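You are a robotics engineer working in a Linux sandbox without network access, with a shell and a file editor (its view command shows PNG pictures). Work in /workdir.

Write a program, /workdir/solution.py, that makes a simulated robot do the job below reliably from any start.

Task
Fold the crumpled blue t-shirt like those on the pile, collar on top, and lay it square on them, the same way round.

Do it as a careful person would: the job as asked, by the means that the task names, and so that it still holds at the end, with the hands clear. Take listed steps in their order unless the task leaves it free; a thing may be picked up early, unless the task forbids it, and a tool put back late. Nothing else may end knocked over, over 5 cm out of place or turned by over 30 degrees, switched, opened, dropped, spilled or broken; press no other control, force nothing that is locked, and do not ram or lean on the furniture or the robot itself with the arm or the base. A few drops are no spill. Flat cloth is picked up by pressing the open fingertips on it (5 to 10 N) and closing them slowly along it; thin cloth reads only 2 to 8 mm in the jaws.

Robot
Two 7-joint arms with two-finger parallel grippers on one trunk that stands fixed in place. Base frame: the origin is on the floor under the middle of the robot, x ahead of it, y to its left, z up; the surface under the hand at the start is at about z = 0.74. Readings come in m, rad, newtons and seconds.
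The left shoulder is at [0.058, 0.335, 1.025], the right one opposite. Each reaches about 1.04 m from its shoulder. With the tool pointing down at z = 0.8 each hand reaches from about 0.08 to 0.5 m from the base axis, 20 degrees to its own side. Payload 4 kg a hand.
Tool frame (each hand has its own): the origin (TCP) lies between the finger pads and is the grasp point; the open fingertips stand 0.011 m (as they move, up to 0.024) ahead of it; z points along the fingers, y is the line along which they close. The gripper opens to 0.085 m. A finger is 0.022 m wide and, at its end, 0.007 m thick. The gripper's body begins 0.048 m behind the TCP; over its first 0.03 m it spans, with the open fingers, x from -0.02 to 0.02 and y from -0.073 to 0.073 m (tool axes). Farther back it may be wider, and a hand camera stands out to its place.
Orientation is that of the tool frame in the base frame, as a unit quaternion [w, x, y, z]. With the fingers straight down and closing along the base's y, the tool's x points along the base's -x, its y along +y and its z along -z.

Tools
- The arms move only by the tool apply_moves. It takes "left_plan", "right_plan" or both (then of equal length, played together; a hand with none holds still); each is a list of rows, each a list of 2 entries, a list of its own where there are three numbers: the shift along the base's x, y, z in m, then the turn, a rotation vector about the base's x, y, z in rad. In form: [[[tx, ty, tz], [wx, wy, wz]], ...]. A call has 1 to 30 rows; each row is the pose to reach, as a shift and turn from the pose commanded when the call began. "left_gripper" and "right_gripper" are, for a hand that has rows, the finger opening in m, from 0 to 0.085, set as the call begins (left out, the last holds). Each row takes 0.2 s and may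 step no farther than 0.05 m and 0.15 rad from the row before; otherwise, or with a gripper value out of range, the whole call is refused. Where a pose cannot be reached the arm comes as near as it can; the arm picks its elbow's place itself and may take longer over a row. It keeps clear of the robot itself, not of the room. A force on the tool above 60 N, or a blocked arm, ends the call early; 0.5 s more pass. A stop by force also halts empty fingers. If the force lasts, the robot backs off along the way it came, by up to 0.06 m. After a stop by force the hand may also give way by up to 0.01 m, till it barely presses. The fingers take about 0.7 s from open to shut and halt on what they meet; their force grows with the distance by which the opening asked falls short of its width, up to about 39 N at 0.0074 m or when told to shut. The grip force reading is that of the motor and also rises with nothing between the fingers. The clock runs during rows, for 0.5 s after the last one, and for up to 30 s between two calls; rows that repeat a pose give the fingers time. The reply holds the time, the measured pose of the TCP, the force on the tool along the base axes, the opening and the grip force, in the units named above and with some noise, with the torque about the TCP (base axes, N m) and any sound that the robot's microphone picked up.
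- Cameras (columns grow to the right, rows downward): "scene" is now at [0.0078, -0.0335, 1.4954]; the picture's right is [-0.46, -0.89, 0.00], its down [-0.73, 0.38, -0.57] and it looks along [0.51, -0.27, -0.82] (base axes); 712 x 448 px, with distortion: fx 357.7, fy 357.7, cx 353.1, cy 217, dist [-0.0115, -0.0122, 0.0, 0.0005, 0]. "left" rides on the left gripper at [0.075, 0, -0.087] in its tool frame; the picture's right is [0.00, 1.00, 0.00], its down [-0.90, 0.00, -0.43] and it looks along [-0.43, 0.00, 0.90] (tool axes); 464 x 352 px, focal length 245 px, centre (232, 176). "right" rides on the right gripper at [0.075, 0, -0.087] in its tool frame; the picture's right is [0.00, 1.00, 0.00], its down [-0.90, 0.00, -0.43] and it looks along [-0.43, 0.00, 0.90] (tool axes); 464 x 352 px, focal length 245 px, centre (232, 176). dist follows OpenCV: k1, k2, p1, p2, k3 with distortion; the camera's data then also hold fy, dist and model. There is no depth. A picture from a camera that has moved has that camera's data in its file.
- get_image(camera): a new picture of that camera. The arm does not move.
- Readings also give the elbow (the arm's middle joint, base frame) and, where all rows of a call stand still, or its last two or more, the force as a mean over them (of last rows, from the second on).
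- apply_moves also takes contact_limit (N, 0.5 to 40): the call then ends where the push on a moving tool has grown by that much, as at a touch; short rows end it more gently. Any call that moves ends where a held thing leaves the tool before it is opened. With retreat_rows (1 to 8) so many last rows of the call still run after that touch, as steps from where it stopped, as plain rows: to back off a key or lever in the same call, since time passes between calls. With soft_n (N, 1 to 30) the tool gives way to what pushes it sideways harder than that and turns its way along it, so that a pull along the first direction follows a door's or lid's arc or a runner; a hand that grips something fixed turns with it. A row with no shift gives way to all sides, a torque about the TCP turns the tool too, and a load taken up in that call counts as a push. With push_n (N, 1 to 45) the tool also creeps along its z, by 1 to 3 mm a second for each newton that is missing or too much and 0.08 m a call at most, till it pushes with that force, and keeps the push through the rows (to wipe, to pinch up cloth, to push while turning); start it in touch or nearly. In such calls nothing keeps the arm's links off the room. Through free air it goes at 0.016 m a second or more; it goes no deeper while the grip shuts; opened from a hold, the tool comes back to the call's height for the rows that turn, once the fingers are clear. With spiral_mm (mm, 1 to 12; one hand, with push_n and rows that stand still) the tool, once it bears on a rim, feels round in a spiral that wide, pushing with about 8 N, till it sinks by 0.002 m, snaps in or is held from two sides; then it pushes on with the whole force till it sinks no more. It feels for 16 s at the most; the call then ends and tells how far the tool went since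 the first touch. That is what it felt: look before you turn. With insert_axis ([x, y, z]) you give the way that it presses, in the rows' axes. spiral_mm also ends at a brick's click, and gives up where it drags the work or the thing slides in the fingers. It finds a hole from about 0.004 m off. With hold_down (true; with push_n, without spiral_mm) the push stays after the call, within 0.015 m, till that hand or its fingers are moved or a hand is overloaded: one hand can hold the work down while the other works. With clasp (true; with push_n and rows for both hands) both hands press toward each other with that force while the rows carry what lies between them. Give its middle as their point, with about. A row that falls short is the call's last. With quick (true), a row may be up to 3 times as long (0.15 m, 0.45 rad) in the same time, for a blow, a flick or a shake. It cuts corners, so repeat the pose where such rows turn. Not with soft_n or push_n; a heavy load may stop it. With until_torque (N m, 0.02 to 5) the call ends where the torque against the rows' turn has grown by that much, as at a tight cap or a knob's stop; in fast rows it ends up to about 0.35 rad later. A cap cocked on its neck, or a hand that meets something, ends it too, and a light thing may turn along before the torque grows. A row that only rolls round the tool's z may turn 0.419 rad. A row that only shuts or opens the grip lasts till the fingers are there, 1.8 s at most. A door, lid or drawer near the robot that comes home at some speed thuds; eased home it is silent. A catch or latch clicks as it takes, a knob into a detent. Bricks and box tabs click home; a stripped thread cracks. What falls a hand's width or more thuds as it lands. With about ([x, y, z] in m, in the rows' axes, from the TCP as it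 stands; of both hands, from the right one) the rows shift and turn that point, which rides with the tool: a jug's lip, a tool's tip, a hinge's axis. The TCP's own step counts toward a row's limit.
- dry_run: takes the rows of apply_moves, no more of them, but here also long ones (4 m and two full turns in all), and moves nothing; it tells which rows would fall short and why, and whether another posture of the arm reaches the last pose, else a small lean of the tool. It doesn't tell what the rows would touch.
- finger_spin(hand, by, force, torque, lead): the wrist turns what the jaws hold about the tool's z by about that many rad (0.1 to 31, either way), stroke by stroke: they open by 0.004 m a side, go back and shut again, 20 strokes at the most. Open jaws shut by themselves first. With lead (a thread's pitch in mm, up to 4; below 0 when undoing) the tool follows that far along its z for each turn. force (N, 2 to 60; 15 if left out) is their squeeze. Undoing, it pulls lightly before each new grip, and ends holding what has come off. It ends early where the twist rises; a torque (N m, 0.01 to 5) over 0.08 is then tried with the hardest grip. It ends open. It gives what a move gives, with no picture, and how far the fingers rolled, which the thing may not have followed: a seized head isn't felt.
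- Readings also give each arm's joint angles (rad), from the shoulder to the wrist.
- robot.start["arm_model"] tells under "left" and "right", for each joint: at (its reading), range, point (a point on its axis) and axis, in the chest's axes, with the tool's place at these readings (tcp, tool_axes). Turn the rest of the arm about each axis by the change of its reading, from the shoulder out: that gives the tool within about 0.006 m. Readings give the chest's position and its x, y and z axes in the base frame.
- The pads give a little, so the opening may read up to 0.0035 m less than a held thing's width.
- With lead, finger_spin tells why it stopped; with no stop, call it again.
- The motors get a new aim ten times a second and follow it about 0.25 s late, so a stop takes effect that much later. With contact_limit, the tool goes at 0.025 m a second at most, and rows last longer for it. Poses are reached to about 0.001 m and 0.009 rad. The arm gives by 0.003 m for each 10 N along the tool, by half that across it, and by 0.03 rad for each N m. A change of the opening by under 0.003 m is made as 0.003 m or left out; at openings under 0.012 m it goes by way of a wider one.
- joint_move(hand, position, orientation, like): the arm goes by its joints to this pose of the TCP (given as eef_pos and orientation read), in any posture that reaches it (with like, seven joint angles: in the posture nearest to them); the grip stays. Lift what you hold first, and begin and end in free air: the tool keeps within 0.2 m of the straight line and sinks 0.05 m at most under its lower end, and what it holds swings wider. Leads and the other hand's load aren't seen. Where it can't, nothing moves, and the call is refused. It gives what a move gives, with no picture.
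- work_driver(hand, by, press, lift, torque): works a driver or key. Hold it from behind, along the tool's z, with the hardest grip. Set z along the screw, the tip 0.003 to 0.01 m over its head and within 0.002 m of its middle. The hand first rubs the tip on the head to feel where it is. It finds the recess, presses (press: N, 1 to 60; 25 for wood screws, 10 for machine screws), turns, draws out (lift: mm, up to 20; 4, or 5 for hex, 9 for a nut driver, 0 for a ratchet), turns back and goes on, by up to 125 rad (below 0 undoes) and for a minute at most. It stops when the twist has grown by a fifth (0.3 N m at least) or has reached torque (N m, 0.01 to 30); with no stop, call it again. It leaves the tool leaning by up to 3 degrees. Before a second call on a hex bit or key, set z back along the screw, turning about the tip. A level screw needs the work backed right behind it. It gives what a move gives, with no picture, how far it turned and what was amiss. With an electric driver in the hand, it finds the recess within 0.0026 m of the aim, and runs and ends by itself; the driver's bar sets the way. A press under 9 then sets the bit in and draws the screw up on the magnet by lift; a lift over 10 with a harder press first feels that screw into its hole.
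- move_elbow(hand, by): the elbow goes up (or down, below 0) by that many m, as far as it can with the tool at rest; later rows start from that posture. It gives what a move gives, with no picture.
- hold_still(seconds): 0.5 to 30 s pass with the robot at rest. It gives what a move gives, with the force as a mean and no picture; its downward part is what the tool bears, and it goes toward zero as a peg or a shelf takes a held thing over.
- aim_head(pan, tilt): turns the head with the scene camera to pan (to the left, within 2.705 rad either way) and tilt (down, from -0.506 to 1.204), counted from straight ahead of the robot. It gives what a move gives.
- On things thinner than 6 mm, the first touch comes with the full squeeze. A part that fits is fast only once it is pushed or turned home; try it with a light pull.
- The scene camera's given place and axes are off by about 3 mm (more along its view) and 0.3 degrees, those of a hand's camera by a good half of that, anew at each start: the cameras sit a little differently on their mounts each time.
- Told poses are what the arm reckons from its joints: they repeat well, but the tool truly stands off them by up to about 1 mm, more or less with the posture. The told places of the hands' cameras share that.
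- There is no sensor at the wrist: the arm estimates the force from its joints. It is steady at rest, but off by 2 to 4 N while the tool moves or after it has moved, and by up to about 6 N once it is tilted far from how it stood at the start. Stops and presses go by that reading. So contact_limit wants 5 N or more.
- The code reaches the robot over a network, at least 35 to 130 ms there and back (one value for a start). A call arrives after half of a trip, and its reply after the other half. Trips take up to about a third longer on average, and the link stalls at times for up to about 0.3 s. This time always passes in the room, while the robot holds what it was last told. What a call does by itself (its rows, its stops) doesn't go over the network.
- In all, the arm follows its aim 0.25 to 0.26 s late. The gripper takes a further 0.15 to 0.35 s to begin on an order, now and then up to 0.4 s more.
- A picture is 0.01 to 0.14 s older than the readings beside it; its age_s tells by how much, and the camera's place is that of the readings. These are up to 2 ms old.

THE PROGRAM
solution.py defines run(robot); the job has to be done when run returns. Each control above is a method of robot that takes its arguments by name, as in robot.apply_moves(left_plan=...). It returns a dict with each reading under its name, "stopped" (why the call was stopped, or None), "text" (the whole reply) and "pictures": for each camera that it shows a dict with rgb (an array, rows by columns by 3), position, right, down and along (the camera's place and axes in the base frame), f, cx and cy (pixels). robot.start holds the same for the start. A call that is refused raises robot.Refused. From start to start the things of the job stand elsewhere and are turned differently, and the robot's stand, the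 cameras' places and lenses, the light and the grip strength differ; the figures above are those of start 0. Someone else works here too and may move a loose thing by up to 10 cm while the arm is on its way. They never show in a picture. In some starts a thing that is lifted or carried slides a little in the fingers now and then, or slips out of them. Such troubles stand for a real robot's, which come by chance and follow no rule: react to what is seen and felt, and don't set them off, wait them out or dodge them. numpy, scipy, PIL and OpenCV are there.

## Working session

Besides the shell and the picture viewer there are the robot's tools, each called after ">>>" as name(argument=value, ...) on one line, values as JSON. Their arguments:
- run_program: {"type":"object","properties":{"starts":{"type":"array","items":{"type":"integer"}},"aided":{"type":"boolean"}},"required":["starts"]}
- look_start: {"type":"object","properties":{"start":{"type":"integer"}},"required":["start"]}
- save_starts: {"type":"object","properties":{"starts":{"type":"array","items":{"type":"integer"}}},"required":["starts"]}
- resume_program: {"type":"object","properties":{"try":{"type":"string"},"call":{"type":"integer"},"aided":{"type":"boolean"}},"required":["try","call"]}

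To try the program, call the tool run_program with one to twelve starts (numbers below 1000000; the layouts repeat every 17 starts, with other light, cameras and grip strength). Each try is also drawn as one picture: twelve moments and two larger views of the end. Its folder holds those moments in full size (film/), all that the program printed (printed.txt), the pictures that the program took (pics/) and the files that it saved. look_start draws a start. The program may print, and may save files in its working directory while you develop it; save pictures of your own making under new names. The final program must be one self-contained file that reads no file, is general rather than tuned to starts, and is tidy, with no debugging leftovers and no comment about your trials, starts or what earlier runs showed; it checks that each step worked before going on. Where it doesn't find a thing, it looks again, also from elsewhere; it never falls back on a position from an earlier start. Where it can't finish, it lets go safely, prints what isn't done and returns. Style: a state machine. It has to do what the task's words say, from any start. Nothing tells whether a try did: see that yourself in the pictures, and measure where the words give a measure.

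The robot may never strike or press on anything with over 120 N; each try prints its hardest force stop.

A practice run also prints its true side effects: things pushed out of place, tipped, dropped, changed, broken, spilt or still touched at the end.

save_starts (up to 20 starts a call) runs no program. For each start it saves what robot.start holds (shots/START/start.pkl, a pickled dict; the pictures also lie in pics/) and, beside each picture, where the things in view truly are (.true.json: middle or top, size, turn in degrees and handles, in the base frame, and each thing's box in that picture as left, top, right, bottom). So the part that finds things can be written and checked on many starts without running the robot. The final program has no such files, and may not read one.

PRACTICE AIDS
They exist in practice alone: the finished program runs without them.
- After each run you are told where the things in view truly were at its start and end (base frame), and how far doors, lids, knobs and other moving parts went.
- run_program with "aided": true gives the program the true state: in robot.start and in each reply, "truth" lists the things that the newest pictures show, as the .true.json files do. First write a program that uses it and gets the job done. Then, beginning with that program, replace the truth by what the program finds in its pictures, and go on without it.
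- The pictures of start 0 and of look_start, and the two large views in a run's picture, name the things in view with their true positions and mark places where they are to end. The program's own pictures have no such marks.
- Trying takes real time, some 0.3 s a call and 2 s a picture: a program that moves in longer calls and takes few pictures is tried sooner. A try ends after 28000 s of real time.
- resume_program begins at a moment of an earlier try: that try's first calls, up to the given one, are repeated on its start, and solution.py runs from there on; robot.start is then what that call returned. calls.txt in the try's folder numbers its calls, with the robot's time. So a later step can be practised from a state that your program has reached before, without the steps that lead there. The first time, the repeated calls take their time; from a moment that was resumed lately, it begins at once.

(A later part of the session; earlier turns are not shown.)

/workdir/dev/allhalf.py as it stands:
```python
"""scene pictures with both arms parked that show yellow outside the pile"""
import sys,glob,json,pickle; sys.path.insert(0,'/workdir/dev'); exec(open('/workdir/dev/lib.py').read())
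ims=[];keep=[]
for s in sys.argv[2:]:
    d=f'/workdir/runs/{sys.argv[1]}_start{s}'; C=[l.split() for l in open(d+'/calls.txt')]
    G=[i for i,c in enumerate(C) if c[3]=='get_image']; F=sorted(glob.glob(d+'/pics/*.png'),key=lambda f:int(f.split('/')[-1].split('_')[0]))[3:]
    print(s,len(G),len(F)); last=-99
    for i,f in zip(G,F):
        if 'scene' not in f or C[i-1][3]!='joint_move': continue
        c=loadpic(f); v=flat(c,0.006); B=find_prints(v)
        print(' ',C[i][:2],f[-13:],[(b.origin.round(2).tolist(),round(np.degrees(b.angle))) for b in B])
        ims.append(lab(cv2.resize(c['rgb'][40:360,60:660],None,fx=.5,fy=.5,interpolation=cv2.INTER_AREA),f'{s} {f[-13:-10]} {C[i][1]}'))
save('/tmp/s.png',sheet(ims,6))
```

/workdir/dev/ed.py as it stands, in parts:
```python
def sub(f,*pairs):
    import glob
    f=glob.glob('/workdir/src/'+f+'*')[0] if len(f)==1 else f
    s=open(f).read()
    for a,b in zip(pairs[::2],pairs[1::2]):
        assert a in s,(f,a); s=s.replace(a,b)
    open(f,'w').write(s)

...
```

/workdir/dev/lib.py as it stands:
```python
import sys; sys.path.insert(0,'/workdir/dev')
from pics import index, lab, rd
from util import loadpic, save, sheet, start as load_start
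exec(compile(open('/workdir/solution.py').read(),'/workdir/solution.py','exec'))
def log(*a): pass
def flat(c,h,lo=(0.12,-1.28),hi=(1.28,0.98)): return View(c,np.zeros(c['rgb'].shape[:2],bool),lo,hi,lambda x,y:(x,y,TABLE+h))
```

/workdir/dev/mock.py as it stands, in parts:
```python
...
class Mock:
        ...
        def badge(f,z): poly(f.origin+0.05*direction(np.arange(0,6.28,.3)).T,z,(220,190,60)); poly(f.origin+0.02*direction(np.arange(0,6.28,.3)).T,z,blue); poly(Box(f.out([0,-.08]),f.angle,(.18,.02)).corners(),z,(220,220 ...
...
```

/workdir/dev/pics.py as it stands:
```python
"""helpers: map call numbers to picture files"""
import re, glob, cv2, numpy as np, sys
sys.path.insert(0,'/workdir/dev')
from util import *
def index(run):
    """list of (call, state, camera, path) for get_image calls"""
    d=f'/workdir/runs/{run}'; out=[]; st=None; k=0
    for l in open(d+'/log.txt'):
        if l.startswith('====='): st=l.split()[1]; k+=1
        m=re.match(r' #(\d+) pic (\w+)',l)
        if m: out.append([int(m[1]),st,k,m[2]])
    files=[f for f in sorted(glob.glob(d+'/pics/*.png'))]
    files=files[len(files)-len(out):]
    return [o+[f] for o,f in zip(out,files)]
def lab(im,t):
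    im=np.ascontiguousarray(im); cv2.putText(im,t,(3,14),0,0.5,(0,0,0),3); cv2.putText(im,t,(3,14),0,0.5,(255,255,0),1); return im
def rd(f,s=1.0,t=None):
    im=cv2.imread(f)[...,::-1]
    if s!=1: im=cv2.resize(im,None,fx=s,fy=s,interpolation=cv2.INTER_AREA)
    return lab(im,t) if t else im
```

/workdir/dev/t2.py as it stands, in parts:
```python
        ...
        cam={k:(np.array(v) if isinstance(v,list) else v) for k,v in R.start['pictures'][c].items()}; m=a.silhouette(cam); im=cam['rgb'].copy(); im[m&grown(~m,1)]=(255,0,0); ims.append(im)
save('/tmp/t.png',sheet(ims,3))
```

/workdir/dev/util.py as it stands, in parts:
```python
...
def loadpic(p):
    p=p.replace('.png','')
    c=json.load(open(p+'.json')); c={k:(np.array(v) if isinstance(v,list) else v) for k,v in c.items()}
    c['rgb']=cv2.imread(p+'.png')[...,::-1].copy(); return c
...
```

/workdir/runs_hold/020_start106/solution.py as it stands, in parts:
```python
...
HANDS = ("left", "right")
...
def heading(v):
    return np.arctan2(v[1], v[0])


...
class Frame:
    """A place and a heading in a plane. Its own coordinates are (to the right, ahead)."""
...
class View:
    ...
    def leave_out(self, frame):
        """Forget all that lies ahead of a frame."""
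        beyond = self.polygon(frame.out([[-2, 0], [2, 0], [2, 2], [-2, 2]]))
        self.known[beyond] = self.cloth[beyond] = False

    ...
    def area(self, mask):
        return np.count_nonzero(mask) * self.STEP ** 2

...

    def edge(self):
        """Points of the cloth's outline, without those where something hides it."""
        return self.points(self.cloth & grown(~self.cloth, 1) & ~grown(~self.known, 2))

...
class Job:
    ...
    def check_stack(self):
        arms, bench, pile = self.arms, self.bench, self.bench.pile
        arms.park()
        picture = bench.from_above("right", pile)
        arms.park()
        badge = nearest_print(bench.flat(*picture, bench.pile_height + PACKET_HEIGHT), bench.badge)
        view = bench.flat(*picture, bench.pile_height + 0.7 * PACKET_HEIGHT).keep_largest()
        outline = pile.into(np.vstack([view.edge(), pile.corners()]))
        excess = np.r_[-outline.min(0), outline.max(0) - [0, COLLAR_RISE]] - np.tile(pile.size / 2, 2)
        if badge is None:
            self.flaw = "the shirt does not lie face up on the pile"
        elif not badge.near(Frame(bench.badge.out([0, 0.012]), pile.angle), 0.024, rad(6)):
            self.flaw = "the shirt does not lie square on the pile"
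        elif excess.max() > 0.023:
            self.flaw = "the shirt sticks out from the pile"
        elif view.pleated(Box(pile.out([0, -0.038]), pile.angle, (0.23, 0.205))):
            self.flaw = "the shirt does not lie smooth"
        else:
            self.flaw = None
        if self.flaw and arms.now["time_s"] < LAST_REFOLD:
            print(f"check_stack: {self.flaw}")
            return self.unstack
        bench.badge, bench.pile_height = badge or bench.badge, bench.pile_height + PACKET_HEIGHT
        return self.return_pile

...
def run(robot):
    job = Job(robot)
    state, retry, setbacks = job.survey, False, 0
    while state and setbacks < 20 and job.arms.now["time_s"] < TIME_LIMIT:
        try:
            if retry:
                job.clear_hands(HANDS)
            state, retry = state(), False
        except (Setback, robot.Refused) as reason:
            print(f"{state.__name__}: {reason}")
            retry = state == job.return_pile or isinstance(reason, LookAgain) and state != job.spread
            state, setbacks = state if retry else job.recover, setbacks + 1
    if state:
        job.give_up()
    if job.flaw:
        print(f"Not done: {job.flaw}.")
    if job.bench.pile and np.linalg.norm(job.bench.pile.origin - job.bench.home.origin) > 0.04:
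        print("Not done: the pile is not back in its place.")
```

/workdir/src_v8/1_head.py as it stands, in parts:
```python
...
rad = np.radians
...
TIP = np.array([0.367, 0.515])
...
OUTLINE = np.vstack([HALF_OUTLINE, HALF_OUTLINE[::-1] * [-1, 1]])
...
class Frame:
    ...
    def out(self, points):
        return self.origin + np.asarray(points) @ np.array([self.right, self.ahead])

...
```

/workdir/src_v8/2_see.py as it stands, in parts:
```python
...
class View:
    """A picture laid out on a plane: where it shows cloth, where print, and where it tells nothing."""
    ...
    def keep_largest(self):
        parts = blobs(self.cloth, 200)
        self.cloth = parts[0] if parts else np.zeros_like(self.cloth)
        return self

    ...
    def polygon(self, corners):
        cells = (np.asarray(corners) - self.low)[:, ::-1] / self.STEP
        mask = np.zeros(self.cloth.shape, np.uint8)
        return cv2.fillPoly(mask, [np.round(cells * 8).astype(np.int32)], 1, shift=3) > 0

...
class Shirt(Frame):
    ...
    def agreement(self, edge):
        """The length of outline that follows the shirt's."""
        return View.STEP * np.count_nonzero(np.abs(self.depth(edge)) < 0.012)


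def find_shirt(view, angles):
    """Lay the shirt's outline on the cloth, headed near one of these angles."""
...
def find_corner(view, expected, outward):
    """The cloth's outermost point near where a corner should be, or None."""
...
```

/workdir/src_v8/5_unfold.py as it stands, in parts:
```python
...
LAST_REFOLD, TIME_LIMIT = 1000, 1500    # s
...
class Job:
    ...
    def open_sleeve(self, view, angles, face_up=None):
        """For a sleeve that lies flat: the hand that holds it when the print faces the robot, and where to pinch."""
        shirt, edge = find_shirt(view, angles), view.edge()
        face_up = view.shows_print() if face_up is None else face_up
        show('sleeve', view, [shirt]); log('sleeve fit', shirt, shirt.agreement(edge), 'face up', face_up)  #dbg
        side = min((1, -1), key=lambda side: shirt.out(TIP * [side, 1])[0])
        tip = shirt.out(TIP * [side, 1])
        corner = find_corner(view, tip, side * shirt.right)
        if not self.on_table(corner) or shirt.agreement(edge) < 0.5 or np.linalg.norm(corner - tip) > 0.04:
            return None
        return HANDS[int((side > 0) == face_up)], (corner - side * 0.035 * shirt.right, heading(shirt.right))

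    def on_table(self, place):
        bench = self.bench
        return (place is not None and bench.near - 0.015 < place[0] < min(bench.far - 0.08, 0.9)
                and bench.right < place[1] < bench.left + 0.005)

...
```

View /workdir/runs/020_start106/film.png

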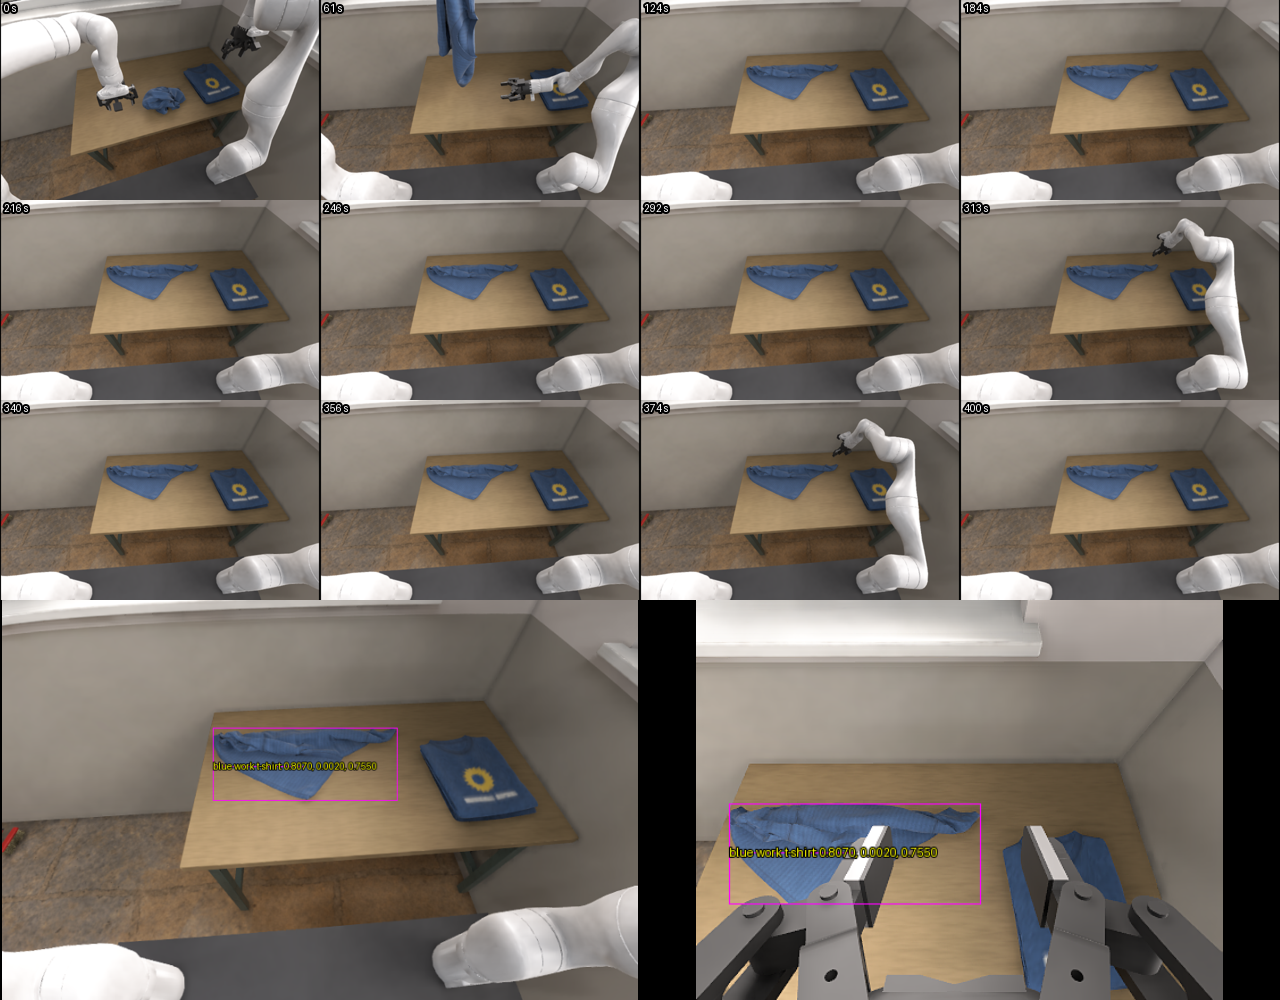

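```bash
cd /workdir && mkdir -p runs_hold && mv runs/020_start106 runs_hold/ && python dev/judge.py 020; mv runs_hold/020_start106 runs/; grep -v '#dbg$' src/5_unfold.py | sed -n 1,150p | grep -v '^$' | cut -c1-160
```

```text
start105 left -157 -149 -147 | right  147  155  156 | near -172 -167 -164 | far 200 | width 303 len 368 | ext [-160.  156.] skew 0.8 -2.1
start107 left -145 -140 -139 | right  140  145  147 | near -171 -170 -166 | far 184 | width 285 len 354 | ext [-145.  147.] skew -1.0 -1.3
start108 left -149 -143 -139 | right  137  142  143 | near -169 -167 -164 | far 196 | width 284 len 364 | ext [-150.  143.] skew 1.2 0.8
start109 left -151 -144 -141 | right  137  140  141 | near -189 -176 -170 | far 179 | width 284 len 355 | ext [-151.  141.] skew -0.0 -0.2
start110 left -153 -145 -142 | right  134  136  137 | near -170 -170 -164 | far 190 | width 281 len 360 | ext [-154.  137.] skew 0.4 0.1
start111 left -154 -149 -146 | right  142  144  146 | near -172 -169 -166 | far 197 | width 293 len 367 | ext [-155.  147.] skew 0.1 -0.8
start112 left -149 -143 -141 | right  141  145  146 | near -181 -174 -168 | far 188 | width 288 len 362 | ext [-149.  146.] skew 1.3 -1.0
start113 left -154 -151 -149 | right  144  148  149 | near -175 -174 -167 | far 195 | width 298 len 369 | ext [-154.  149.] skew 0.6 -1.3
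start114 left -148 -143 -140 | right  138  140  142 | near -179 -168 -165 | far 180 | width 284 len 348 | ext [-148.  142.] skew -0.4 -0.5
start115 left -146 -137 -134 | right  135  139  141 | near -166 -164 -157 | far 191 | width 276 len 355 | ext [-146.  141.] skew -0.5 0.2
start116 left -145 -139 -138 | right  136  140  142 | near -167 -167 -162 | far 197 | width 280 len 365 | ext [-145.  142.] skew -1.2 -1.2
# ---------------------------------------------------------------- the job
NEAREST = 0.27                          # the least x at which both hands hold the shirt up
BITE = 0.021                            # how far within an edge it is pinched
TWO_LAYERS = 0.0042                     # the least that a ridge of the halved shirt reads in the jaws
OVERSHOOT = 0.228                       # how far past the pile's middle the hands draw the hanging shirt
LAST_REFOLD, TIME_LIMIT = 1000, 1500    # s
NOT_ON_PILE = "the shirt is not folded and laid on the pile"
# Ways to take hanging cloth from below, in order: how far above its end, how far past it, and the hand's lean.
CORNER_GRASPS = (0.018, 0.018, 60), (0.028, 0.035, 75), (0.022, 0.025, 65), (0.035, 0.04, 75), (0.05, 0.05, 80)
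def draped(length, tautness=0.035):
    """How far ahead of and above the line where cloth leaves the table a hand holds this length of it."""
    return tautness * np.arcsinh(length / tautness), np.hypot(length, tautness) - tautness
class Job:
    """A state machine: each state looks, checks what the one before achieved, acts and returns the next."""
    def __init__(self, robot):
        self.arms = Arms(robot)
        self.bench = Bench(self.arms)
        self.regrasps = self.pinches = 0
        self.stacked = False    # whether the shirt lies on the pile
        self.flaw = NOT_ON_PILE
        self.holder = None      # the hand that the shirt hangs from
        self.span = 0.0         # how far apart the hands hold the shirt
        self.fold = None        # the middle of the waist fold, headed to the collar
    # ------------------------------------------------------------ handling
    def pinch(self, spots, seen, level=0.002, opening=0.05):
        """Pinch up flat cloth; spots gives each hand its place and the heading of the ridge to raise there."""
        arms = self.arms
        poses = {hand: arms.standing(hand, arms.astride(hand, level, *spot), opening) for hand, spot in spots.items()}
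        arms.move({hand: [shifted(pose, up=0.08)] for hand, pose in poses.items()}, BRISK, opening)
        self.press_and_close(poses, seen, opening)
    def press_and_close(self, poses, seen, opening):
        arms = self.arms
        if seen and seen.differs(self.bench.glance()):
            raise LookAgain("the shirt has moved")
        force = float(np.clip(7 + np.mean([arms.push(hand) for hand in poses]), 6, 11))
        arms.move({hand: [pose] for hand, pose in poses.items()})
        arms.grip(poses, opening, rows=2, push_n=force)
        arms.grip(poses, 0, push_n=force)
        if arms.lost():
            raise LookAgain("the fingers caught no cloth")
    def let_go(self, hands=HANDS):
        """Open, and draw the fingers back out of cloth that may lie over them."""
        arms = self.arms
        arms.grip(hands, LOOSE)
        arms.move({hand: [shifted(pose, -0.06 * direction(pose[BEARING]), up) for up in (0.04, 0.12)]
                   for hand, pose in arms.pose.items() if hand in hands})
    def leave_fold(self, away, opening):
        """Open a little, stroke away level so that the fold falls that way, and rise."""
        arms = self.arms
        arms.grip(HANDS, opening)
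        ends = {hand: np.r_[arms.within_reach(hand, pose[:2] + away), pose[2:]] for hand, pose in arms.pose.items()}
        arms.move({hand: [end, shifted(end, up=0.12)] for hand, end in ends.items()})
    def beside(self, hand, aside, height):
        """The hand pointing at the hanging cloth from its own side."""
        place = self.bench.hanging_place() + [0, SIDE[hand] * aside]
        return self.arms.at(hand, place, height, yaw=0.0, bearing=-SIDE[hand] * rad(80), lean=rad(40))
    def aloft(self, hand, place, height):
        across = abs(place[1] - self.arms.shoulder[hand][1])
        return self.arms.at(hand, place, height, bearing=-SIDE[hand] * rad(np.interp(across, [0.35, 0.55], [75, 50])),
                            lean=rad(30))
    def under(self, hand, place, height, lean=rad(55)):
        """The hand with its camera below, clear of cloth that hangs into the fingers."""
        return self.arms.at(hand, place, height, yaw=SIDE[hand] * rad(100), bearing=-SIDE[hand] * rad(80), lean=lean)
    def waiting(self, hand):
        return self.under(hand, self.bench.hanging_place() + [-0.04, SIDE[hand] * 0.16], 0.15, rad(72))
    def hoist(self, holder, height):
        """Draw the cloth straight up off the table, which keeps it from swinging, and bring the other hand under it."""
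        self.holder, taker, place = holder, OTHER[holder], self.bench.hanging_place()
        self.arms.move({holder: [self.arms.pose[holder]] + [self.aloft(holder, place, up) for up in (0.45, height)],
                        taker: [self.beside(taker, 0.22, 0.33), self.beside(taker, 0.22, 0.3), self.waiting(taker)]},
                       BRISK, opening=WIDE)
    # ------------------------------------------------------------ states: shaking out
    def survey(self):
        self.arms.park()
        self.bench.survey()
        return self.pick_up
    def pick_up(self):
        """Lift the shirt by a sleeve if one lies open, else by its nearest corner; a heap by its middle."""
        arms, picture = self.arms, self.bench.picture()
        for hand in HANDS:
            if len(self.bench.hanging(picture, arms.tips(hand), 0.42)):
                self.holder, self.regrasps = hand, 0
                return self.raise_shirt
        if self.holder and not self.bench.follow_pile(picture):
            return self.unstack
        view = self.bench.look()
        sleeve, edge = self.open_sleeve(view, rad(np.arange(0, 360, 8))), view.edge()
        inner = cv2.distanceTransform(view.cloth.astype(np.uint8), cv2.DIST_L2, 5)
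        middle = view.points(inner == inner.max())[0]
        corner = edge[np.argmax(np.linalg.norm(edge - middle, axis=1) - 2 * edge[:, 0])]
        self.regrasps = 1
        if sleeve:
            hand = self.able_hand(sleeve[0], sleeve[1][0])
            self.pinch({hand: sleeve[1]}, view)
        elif view.area(view.cloth) > 0.09 and self.on_table(corner):
            hand = nearer_hand(corner)
            self.pinch({hand: (corner + 0.03 * unit(middle - corner), heading(middle - corner))}, view)
        else:
            middle[0] = np.clip(middle[0] - 0.02, self.bench.near + 0.03, min(self.bench.far - 0.1, 0.9))
            hand, self.regrasps = self.able_hand("right", middle), 0
            if not self.pluck(hand, middle, view):
                self.pinch({hand: (middle, arms.outward(hand, middle))}, None, level=0.012, opening=0.06)
        self.holder = hand
        return self.raise_shirt
    def raise_shirt(self):
        arms, hand = self.arms, self.holder
        height = arms.tips(hand)[2]
        arms.move({hand: [np.r_[arms.tips(hand)[:2], max(height, 0.18), arms.pose[hand][YAW:]],
                          self.beside(hand, 0.03, np.clip(height + 0.15, 0.35, 0.55))]}, BRISK)
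        self.hoist(hand, 0.94 if self.span else 0.7)
        return self.take_lowest
    def able_hand(self, hand, place):
        return hand if place[0] < self.arms.farthest(hand, place[1], 0.92) else nearer_hand(place)
    def pluck(self, hand, place, seen):
        """Take hold of the top of a heap."""
        arms = self.arms
        arms.move({hand: [arms.at(hand, place, 0.18)]}, BRISK, WIDE)
        if seen.differs(self.bench.glance()):
            raise LookAgain("the shirt has moved")
        arms.move({hand: [arms.at(hand, place, 0.04)]})
        arms.grip([hand], 0)
        return not arms.lost()
    def open_sleeve(self, view, angles, face_up=None):
        """For a sleeve that lies flat: the hand that holds it when the print faces the robot, and where to pinch."""
        shirt, edge = find_shirt(view, angles), view.edge()
        face_up = view.shows_print() if face_up is None else face_up
        side = min((1, -1), key=lambda side: shirt.out(TIP * [side, 1])[0])
```

View /tmp/s.png

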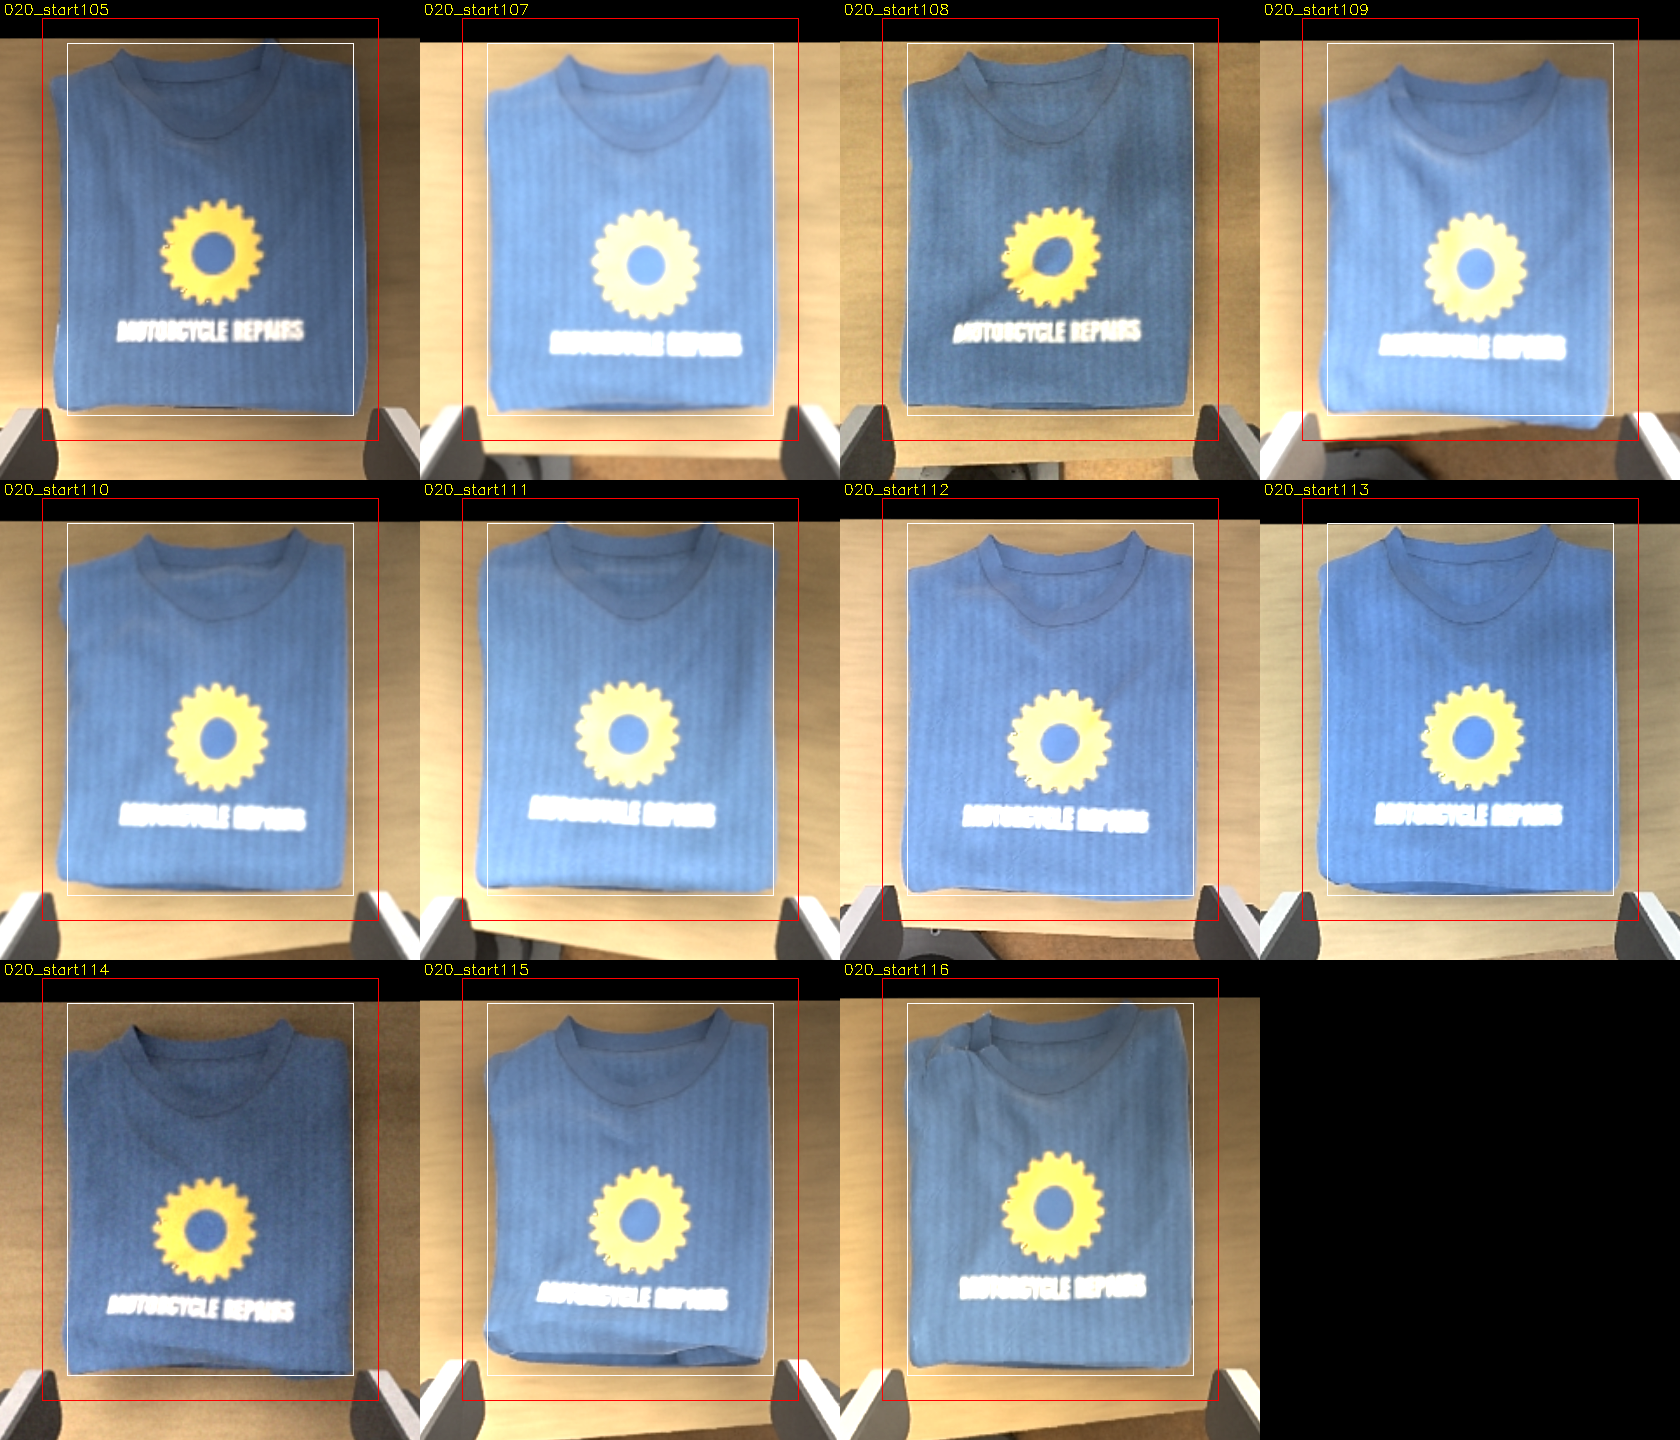

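```bash
cd /workdir && grep -n "WAIST\b.*=\|LENGTH.*=\|COLLAR_RISE.*=" src/1_head.py; python dev/allhalf.py 020 107 113 114 115 116 2>&1 | tail -12; cat > dev/t_106.py <<'E'
import sys,glob; sys.path.insert(0,'/workdir/dev'); exec(open('/workdir/dev/lib.py').read())
d='runs/020_start106'
C=[l.split() for l in open(d+'/calls.txt')]; G=[i for i,c in enumerate(C) if c[3]=='get_image']
P=sorted(glob.glob(d+'/pics/*.png'),key=lambda f:int(f.split('/')[-1].split('_')[0]))[3:]
f=[f for i,f in zip(G,P) if 'scene' in f and C[i-1][3]=='get_image'][-1]
c=loadpic(f); v=View(c,np.zeros(c['rgb'].shape[:2],bool),(0.3,-0.43),(1.05,0.45),lambda x,y:(x,y,0.743)).keep_largest()
shirt,edge=find_shirt(v,rad(np.arange(0,360,8))),v.edge()
side=min((1,-1),key=lambda s:shirt.out(TIP*[s,1])[0]); tip=shirt.out(TIP*[side,1]); corner=find_corner(v,tip,side*shirt.right)
spot=corner-side*0.035*shirt.right
print(f,tip,corner,spot,shirt.agreement(edge), 'cover',v.cloth[v.polygon(shirt.out(OUTLINE))].mean())
im=v.rgb.copy(); px=lambda p:np.round((np.array(p)-v.low)[...,::-1]/v.STEP).astype(np.int32)
cv2.polylines(im,[px(shirt.out(OUTLINE))],True,(255,255,255)); cv2.circle(im,tuple(map(int,px(spot))),3,(255,0,0),-1)
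cv2.imwrite('/tmp/t.png',cv2.resize(im,None,fx=1.5,fy=1.5)[...,::-1])
E
python dev/t_106.py
```

```text
31:LENGTH, COLLAR_RISE, BADGE, WAIST = COLLAR[1], 0.022, 0.46, 0.328
  ['14', '27.6'] 017_scene.png [([0.64, -0.62], -6)]
  ['57', '111.8'] 069_scene.png [([0.64, -0.62], -6)]
  ['78', '171.0'] 095_scene.png [([0.64, -0.33], -5), ([0.58, 0.1], -88)]
  ['109', '238.1'] 130_scene.png [([0.66, -0.66], -9)]
116 49 49
  ['14', '28.5'] 017_scene.png [([0.58, -0.58], -7)]
  ['49', '90.5'] 059_scene.png [([0.58, -0.58], -7)]
  ['77', '141.6'] 092_scene.png [([0.58, -0.58], -7)]
  ['102', '191.5'] 121_scene.png [([0.58, -0.58], -7)]
  ['138', '262.3'] 160_scene.png [([0.58, -0.58], -7)]
  ['160', '321.1'] 185_scene.png [([0.58, -0.37], -6), ([0.57, 0.04], -89)]
  ['188', '379.1'] 215_scene.png [([0.61, -0.61], -7)]
runs/020_start106/pics/279_scene.png [ 0.88029275 -0.41855863] [ 0.865 -0.385] [ 0.88521655 -0.35642919] 0.58 cover 0.5744137821024087
```

View /tmp/s.png

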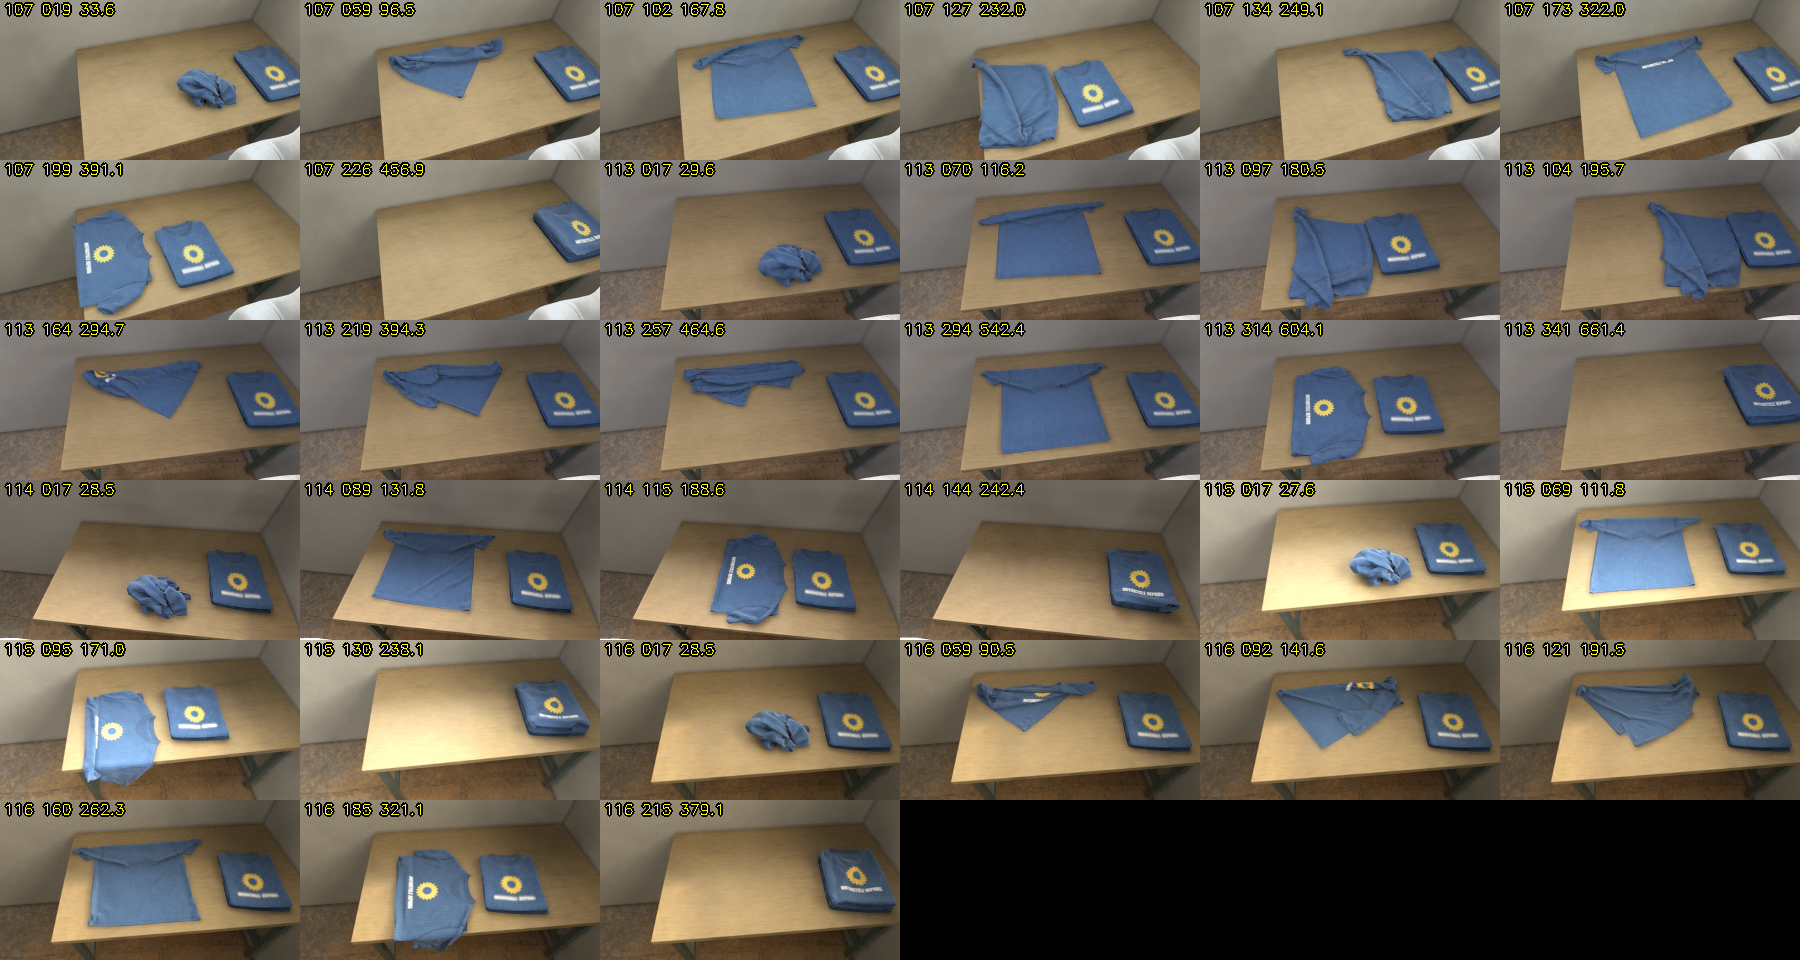

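View /tmp/t.png

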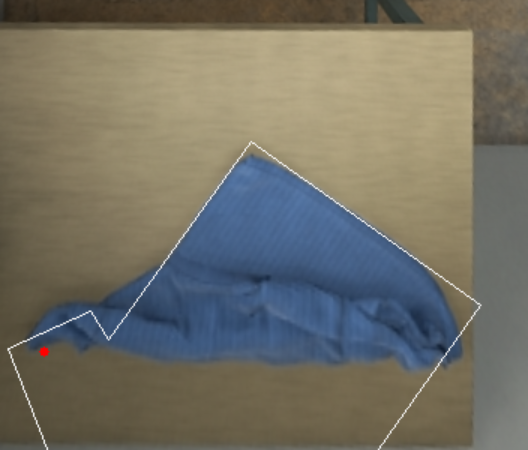

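```bash
cd /workdir && python - <<'E'
exec(open('dev/ed.py').read())
sub('1','0.022, 0.46, 0.328','0.022, 0.46, 0.325')
sub('2','''    def edge(self):
''','''    def covers(self, place):
        return self.cloth[self.polygon([place])].any()

    def edge(self):
''')
sub('5','LAST_REFOLD, TIME_LIMIT = 1000, 1500    # s','LAST_REFOLD, TIME_LIMIT = 780, 1200     # s',
'self.regrasps = self.pinches = 0','self.regrasps = self.pinches = self.misses = 0',
'''        """Lift the shirt by a sleeve if one lies open, else by its nearest corner; a heap by its middle."""
''','''        """Lift the shirt by an open sleeve, its nearest corner or its middle; after a miss, by the next of these."""
''',
'''        self.regrasps = 1
        if sleeve:
''','''        passed_over, self.misses, self.regrasps = self.misses % 3, self.misses + 1, 1
        if sleeve and passed_over < 1:
''',
'elif view.area(view.cloth) > 0.09 and self.on_table(corner):','elif view.area(view.cloth) > 0.09 and self.on_table(corner) and passed_over < 2:',
'''        self.holder = hand
        return self.raise_shirt

    def raise_shirt''','''        self.holder, self.misses = hand, 0
        return self.raise_shirt

    def raise_shirt''',
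'''        return HANDS[int((side > 0) == face_up)], (corner - side * 0.035 * shirt.right, heading(shirt.right))
''','''        spot = corner - side * 0.035 * shirt.right
        return (HANDS[int((side > 0) == face_up)], (spot, heading(shirt.right))) if view.covers(spot) else None
''')
sub('7','bench.badge.out([0, 0.012])','bench.badge.out([0, 0.015])',
'state, retry, setbacks = job.survey, False, 0','state, retries, setbacks = job.survey, 0, 0',
'            if retry:\n','            if retries:\n',
'state, retry = state(), False','state, retries = state(), 0',
'''            retry = state == job.return_pile or isinstance(reason, LookAgain) and state != job.spread
            state, setbacks = state if retry else job.recover, setbacks + 1
''','''            again = state == job.return_pile or isinstance(reason, LookAgain) and state != job.spread and retries < 4
            state, retries = (state, retries + 1) if again else (job.recover, 0)
            setbacks += 1
''')
E
grep -n "retry" src/*.py; python dev/build.py final; cat >> dev/t_106.py <<'E'
print('covers',v.covers(spot),v.covers(np.array([0.7,0.0])),v.covers(np.array([0.58,-0.016])),v.covers(np.array([2.0,0.0])))
E
python dev/t_106.py; bash dev/mock17.sh "dict(setbacks=3)"; python dev/build.py final; python dev/unused.py; tail -22 solution.py; grep -v '#dbg$' src/5_unfold.py | sed -n 208,245p
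```

```text
1334 lines
runs/020_start106/pics/279_scene.png [ 0.88029275 -0.41855863] [ 0.865 -0.385] [ 0.88521655 -0.35642919] 0.58 cover 0.5744137821024087
covers False True True False
START 0 time 207 last return_pile take_lr
START 1 time 204 last return_pile take_lr
START 2 time 215 last return_pile take_lr fetch_r returnr
     survey HEAD 0.034 14 right
     fold_in_half ARMS<5cm 0.028 67 [0, 2]
     stack ARMS<5cm 0.008 89 [3, 2]
     stack SILL<5cm 0.015 89 right
START 3 time 218 last return_pile returnr
     stack ARMS<5cm 0.01 82 [3, 2]
START 4 time 208 last return_pile
START 5 time 217 last return_pile surveyr fold_il
     fetch_pile WALL<5cm 0.016 71 [ 0.46 -1.02  0.84  0.02]
START 6 time 209 last return_pile take_lr returnr
     stack SILL<5cm 0.016 84 right
START 7 time 209 last return_pile
START 8 time 212 last return_pile fold_il
START 9 time 214 last return_pile fold_il
START 10 time 212 last return_pile
START 11 time 211 last return_pile fold_il
START 12 time 206 last return_pile take_lr
START 13 time 215 last return_pile stackl returnr
START 14 time 209 last return_pile fold_il
START 15 time 211 last return_pile take_lr fetch_r returnr
     fetch_pile WALL<5cm 0.011 71 [ 0.66 -0.56  0.84  0.02]
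     stack SILL<5cm 0.016 85 right
START 16 time 203 last return_pile
     lay_by_sleeves BACK 0.011 46 left
1334 lines
                self.return_pile()


def run(robot):
    job = Job(robot)
    state, retries, setbacks = job.survey, 0, 0
    while state and setbacks < 20 and job.arms.now["time_s"] < TIME_LIMIT:
        try:
            if retries:
                job.clear_hands(HANDS)
            state, retries = state(), 0
        except (Setback, robot.Refused) as reason:
            print(f"{state.__name__}: {reason}")
            again = state == job.return_pile or isinstance(reason, LookAgain) and state != job.spread and retries < 4
            state, retries = (state, retries + 1) if again else (job.recover, 0)
            setbacks += 1
    if state:
        job.give_up()
    if job.flaw:
        print(f"Not done: {job.flaw}.")
    if job.bench.pile and np.linalg.norm(job.bench.pile.origin - job.bench.home.origin) > 0.04:
        print("Not done: the pile is not back in its place.")
            self.arms.move({holder: [self.aloft(holder, place, height)]})
        if not len(heights):
            raise Setback("nothing hangs from the hand")

    def spread(self):
        """Held by a hem corner and the opposite sleeve, the shirt lays its other sleeve flat; take that one."""
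        arms, bench = self.arms, self.bench
        self.span = span = np.linalg.norm(arms.tips("left") - arms.tips("right")) - 0.04
        upper = max(HANDS, key=lambda hand: arms.tips(hand)[2])
        halfway = {hand: self.apart(hand, 0.7 * span, 0.54, 0.8 if hand == upper else 0.5) for hand in HANDS}
        halfway[OTHER[upper]][YAW:LEAN] = 0, SIDE[upper] * rad(45)
        arms.move({hand: [halfway[hand], self.apart(hand, span, 0.48, 0.6), self.apart(hand, span, NEAREST, 0.55)]
                   for hand in HANDS}, BRISK, steady=True)
        x = max(0.8, bench.near + 0.51)
        arms.move({hand: [self.apart(hand, span, x - 0.1, 0.17), self.apart(hand, span - 0.03, x, 0.11)]
                   for hand in HANDS}, BRISK, steady=True)
        sleeve = self.laid_sleeve(x - 0.1)
        hem_hand = sleeve and HANDS[int(np.cos(sleeve[1][1]) > 0)]
        if sleeve is None or sleeve[0] != hem_hand:
            arms.move({hand: [self.apart(hand, 0.85 * span, x, 0.06)] for hand in HANDS})
            self.let_go()
            arms.park()
            return self.pick_up
        self.let_go([hem_hand])
        again = self.laid_sleeve(x - 0.1)
        if again and np.linalg.norm(again[1][0] - sleeve[1][0]) < 0.15:
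            sleeve = again
        self.pinch({hem_hand: sleeve[1]}, None)
        self.span = min(0.65, span - 0.04)
        return self.lay_by_sleeves

    def laid_sleeve(self, nearer_than):
        view = self.bench.look()
        face_up = view.shows_print()
        view.leave_out(Frame([nearer_than, 0], 0))
        return self.open_sleeve(view, rad(np.r_[110:170:6, -110:-170:-6]), face_up)

    def apart(self, hand, span, x, height):
```

```bash
cd /workdir && cat > dev/t_cov.py <<'E'
import sys,glob; sys.path.insert(0,'/workdir/dev'); exec(open('/workdir/dev/lib.py').read())
cv2.setNumThreads(1)
for n in sys.argv[1:]:
  for f in sorted(glob.glob(f'runs/020_start{n}/pics/0[4-8]*scene.png')):
    c=loadpic(f); v=View(c,np.zeros(c['rgb'].shape[:2],bool),(0.25,-0.3),(1.0,0.45),lambda x,y:(x,y,0.743)).keep_largest(); v.leave_out(Frame([0.72,0],0))
    if len(v.edge())<200: continue
    shirt,edge=find_shirt(v,rad(np.r_[110:170:6,-110:-170:-6])),v.edge()
    side=min((1,-1),key=lambda s:shirt.out(TIP*[s,1])[0]); tip=shirt.out(TIP*[side,1]); corner=find_corner(v,tip,side*shirt.right)
    if corner is None or shirt.agreement(edge)<0.5 or np.linalg.norm(corner-tip)>0.04: continue
    spot=corner-side*0.035*shirt.right; print(f,v.covers(spot),np.linalg.norm(edge-spot,axis=1).min().round(3))
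E
(timeout 25 python dev/t_cov.py 105 110 114 108 & timeout 25 python dev/t_cov.py 112 115 113 109; wait); cp solution.py final_021.py; rm -rf src_v9; cp -r src src_v9; grep -c "#dbg" solution.py
```

```text
runs/020_start105/pics/048_scene.png True 0.022
runs/020_start105/pics/051_scene.png True 0.021
runs/020_start105/pics/061_scene.png True 0.023
runs/020_start105/pics/070_scene.png True 0.027
runs/020_start105/pics/072_scene.png True 0.024
runs/020_start110/pics/055_scene.png True 0.018
runs/020_start110/pics/058_scene.png True 0.02
runs/020_start110/pics/068_scene.png True 0.024
runs/020_start110/pics/076_scene.png True 0.024
runs/020_start110/pics/078_scene.png True 0.024
runs/020_start114/pics/068_scene.png True 0.021
runs/020_start114/pics/071_scene.png True 0.025
runs/020_start108/pics/053_scene.png True 0.025
runs/020_start108/pics/056_scene.png True 0.024
runs/020_start108/pics/066_scene.png True 0.027
runs/020_start108/pics/076_scene.png True 0.03
runs/020_start108/pics/078_scene.png True 0.03
runs/020_start112/pics/077_scene.png True 0.024
runs/020_start112/pics/085_scene.png True 0.024
runs/020_start112/pics/087_scene.png True 0.024
runs/020_start115/pics/047_scene.png True 0.022
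runs/020_start115/pics/050_scene.png True 0.024
runs/020_start115/pics/060_scene.png True 0.025
runs/020_start115/pics/069_scene.png True 0.026
runs/020_start115/pics/071_scene.png True 0.023
runs/020_start113/pics/049_scene.png True 0.026
runs/020_start113/pics/052_scene.png True 0.026
runs/020_start113/pics/061_scene.png True 0.024
runs/020_start113/pics/070_scene.png True 0.023
runs/020_start113/pics/072_scene.png True 0.023
runs/020_start109/pics/049_scene.png True 0.025
runs/020_start109/pics/052_scene.png True 0.023
runs/020_start109/pics/063_scene.png True 0.024
runs/020_start109/pics/072_scene.png True 0.021
runs/020_start109/pics/074_scene.png True 0.022
0
```

```bash
cd /workdir; cmp solution.py final_021.py && echo same; ls -d runs/02* | tr '\n' ' '
```

```text
same
runs/020_start105 runs/020_start106 runs/020_start107 runs/020_start108 runs/020_start109 runs/020_start110 runs/020_start111 runs/020_start112 runs/020_start113 runs/020_start114 runs/020_start115 runs/020_start116 
```

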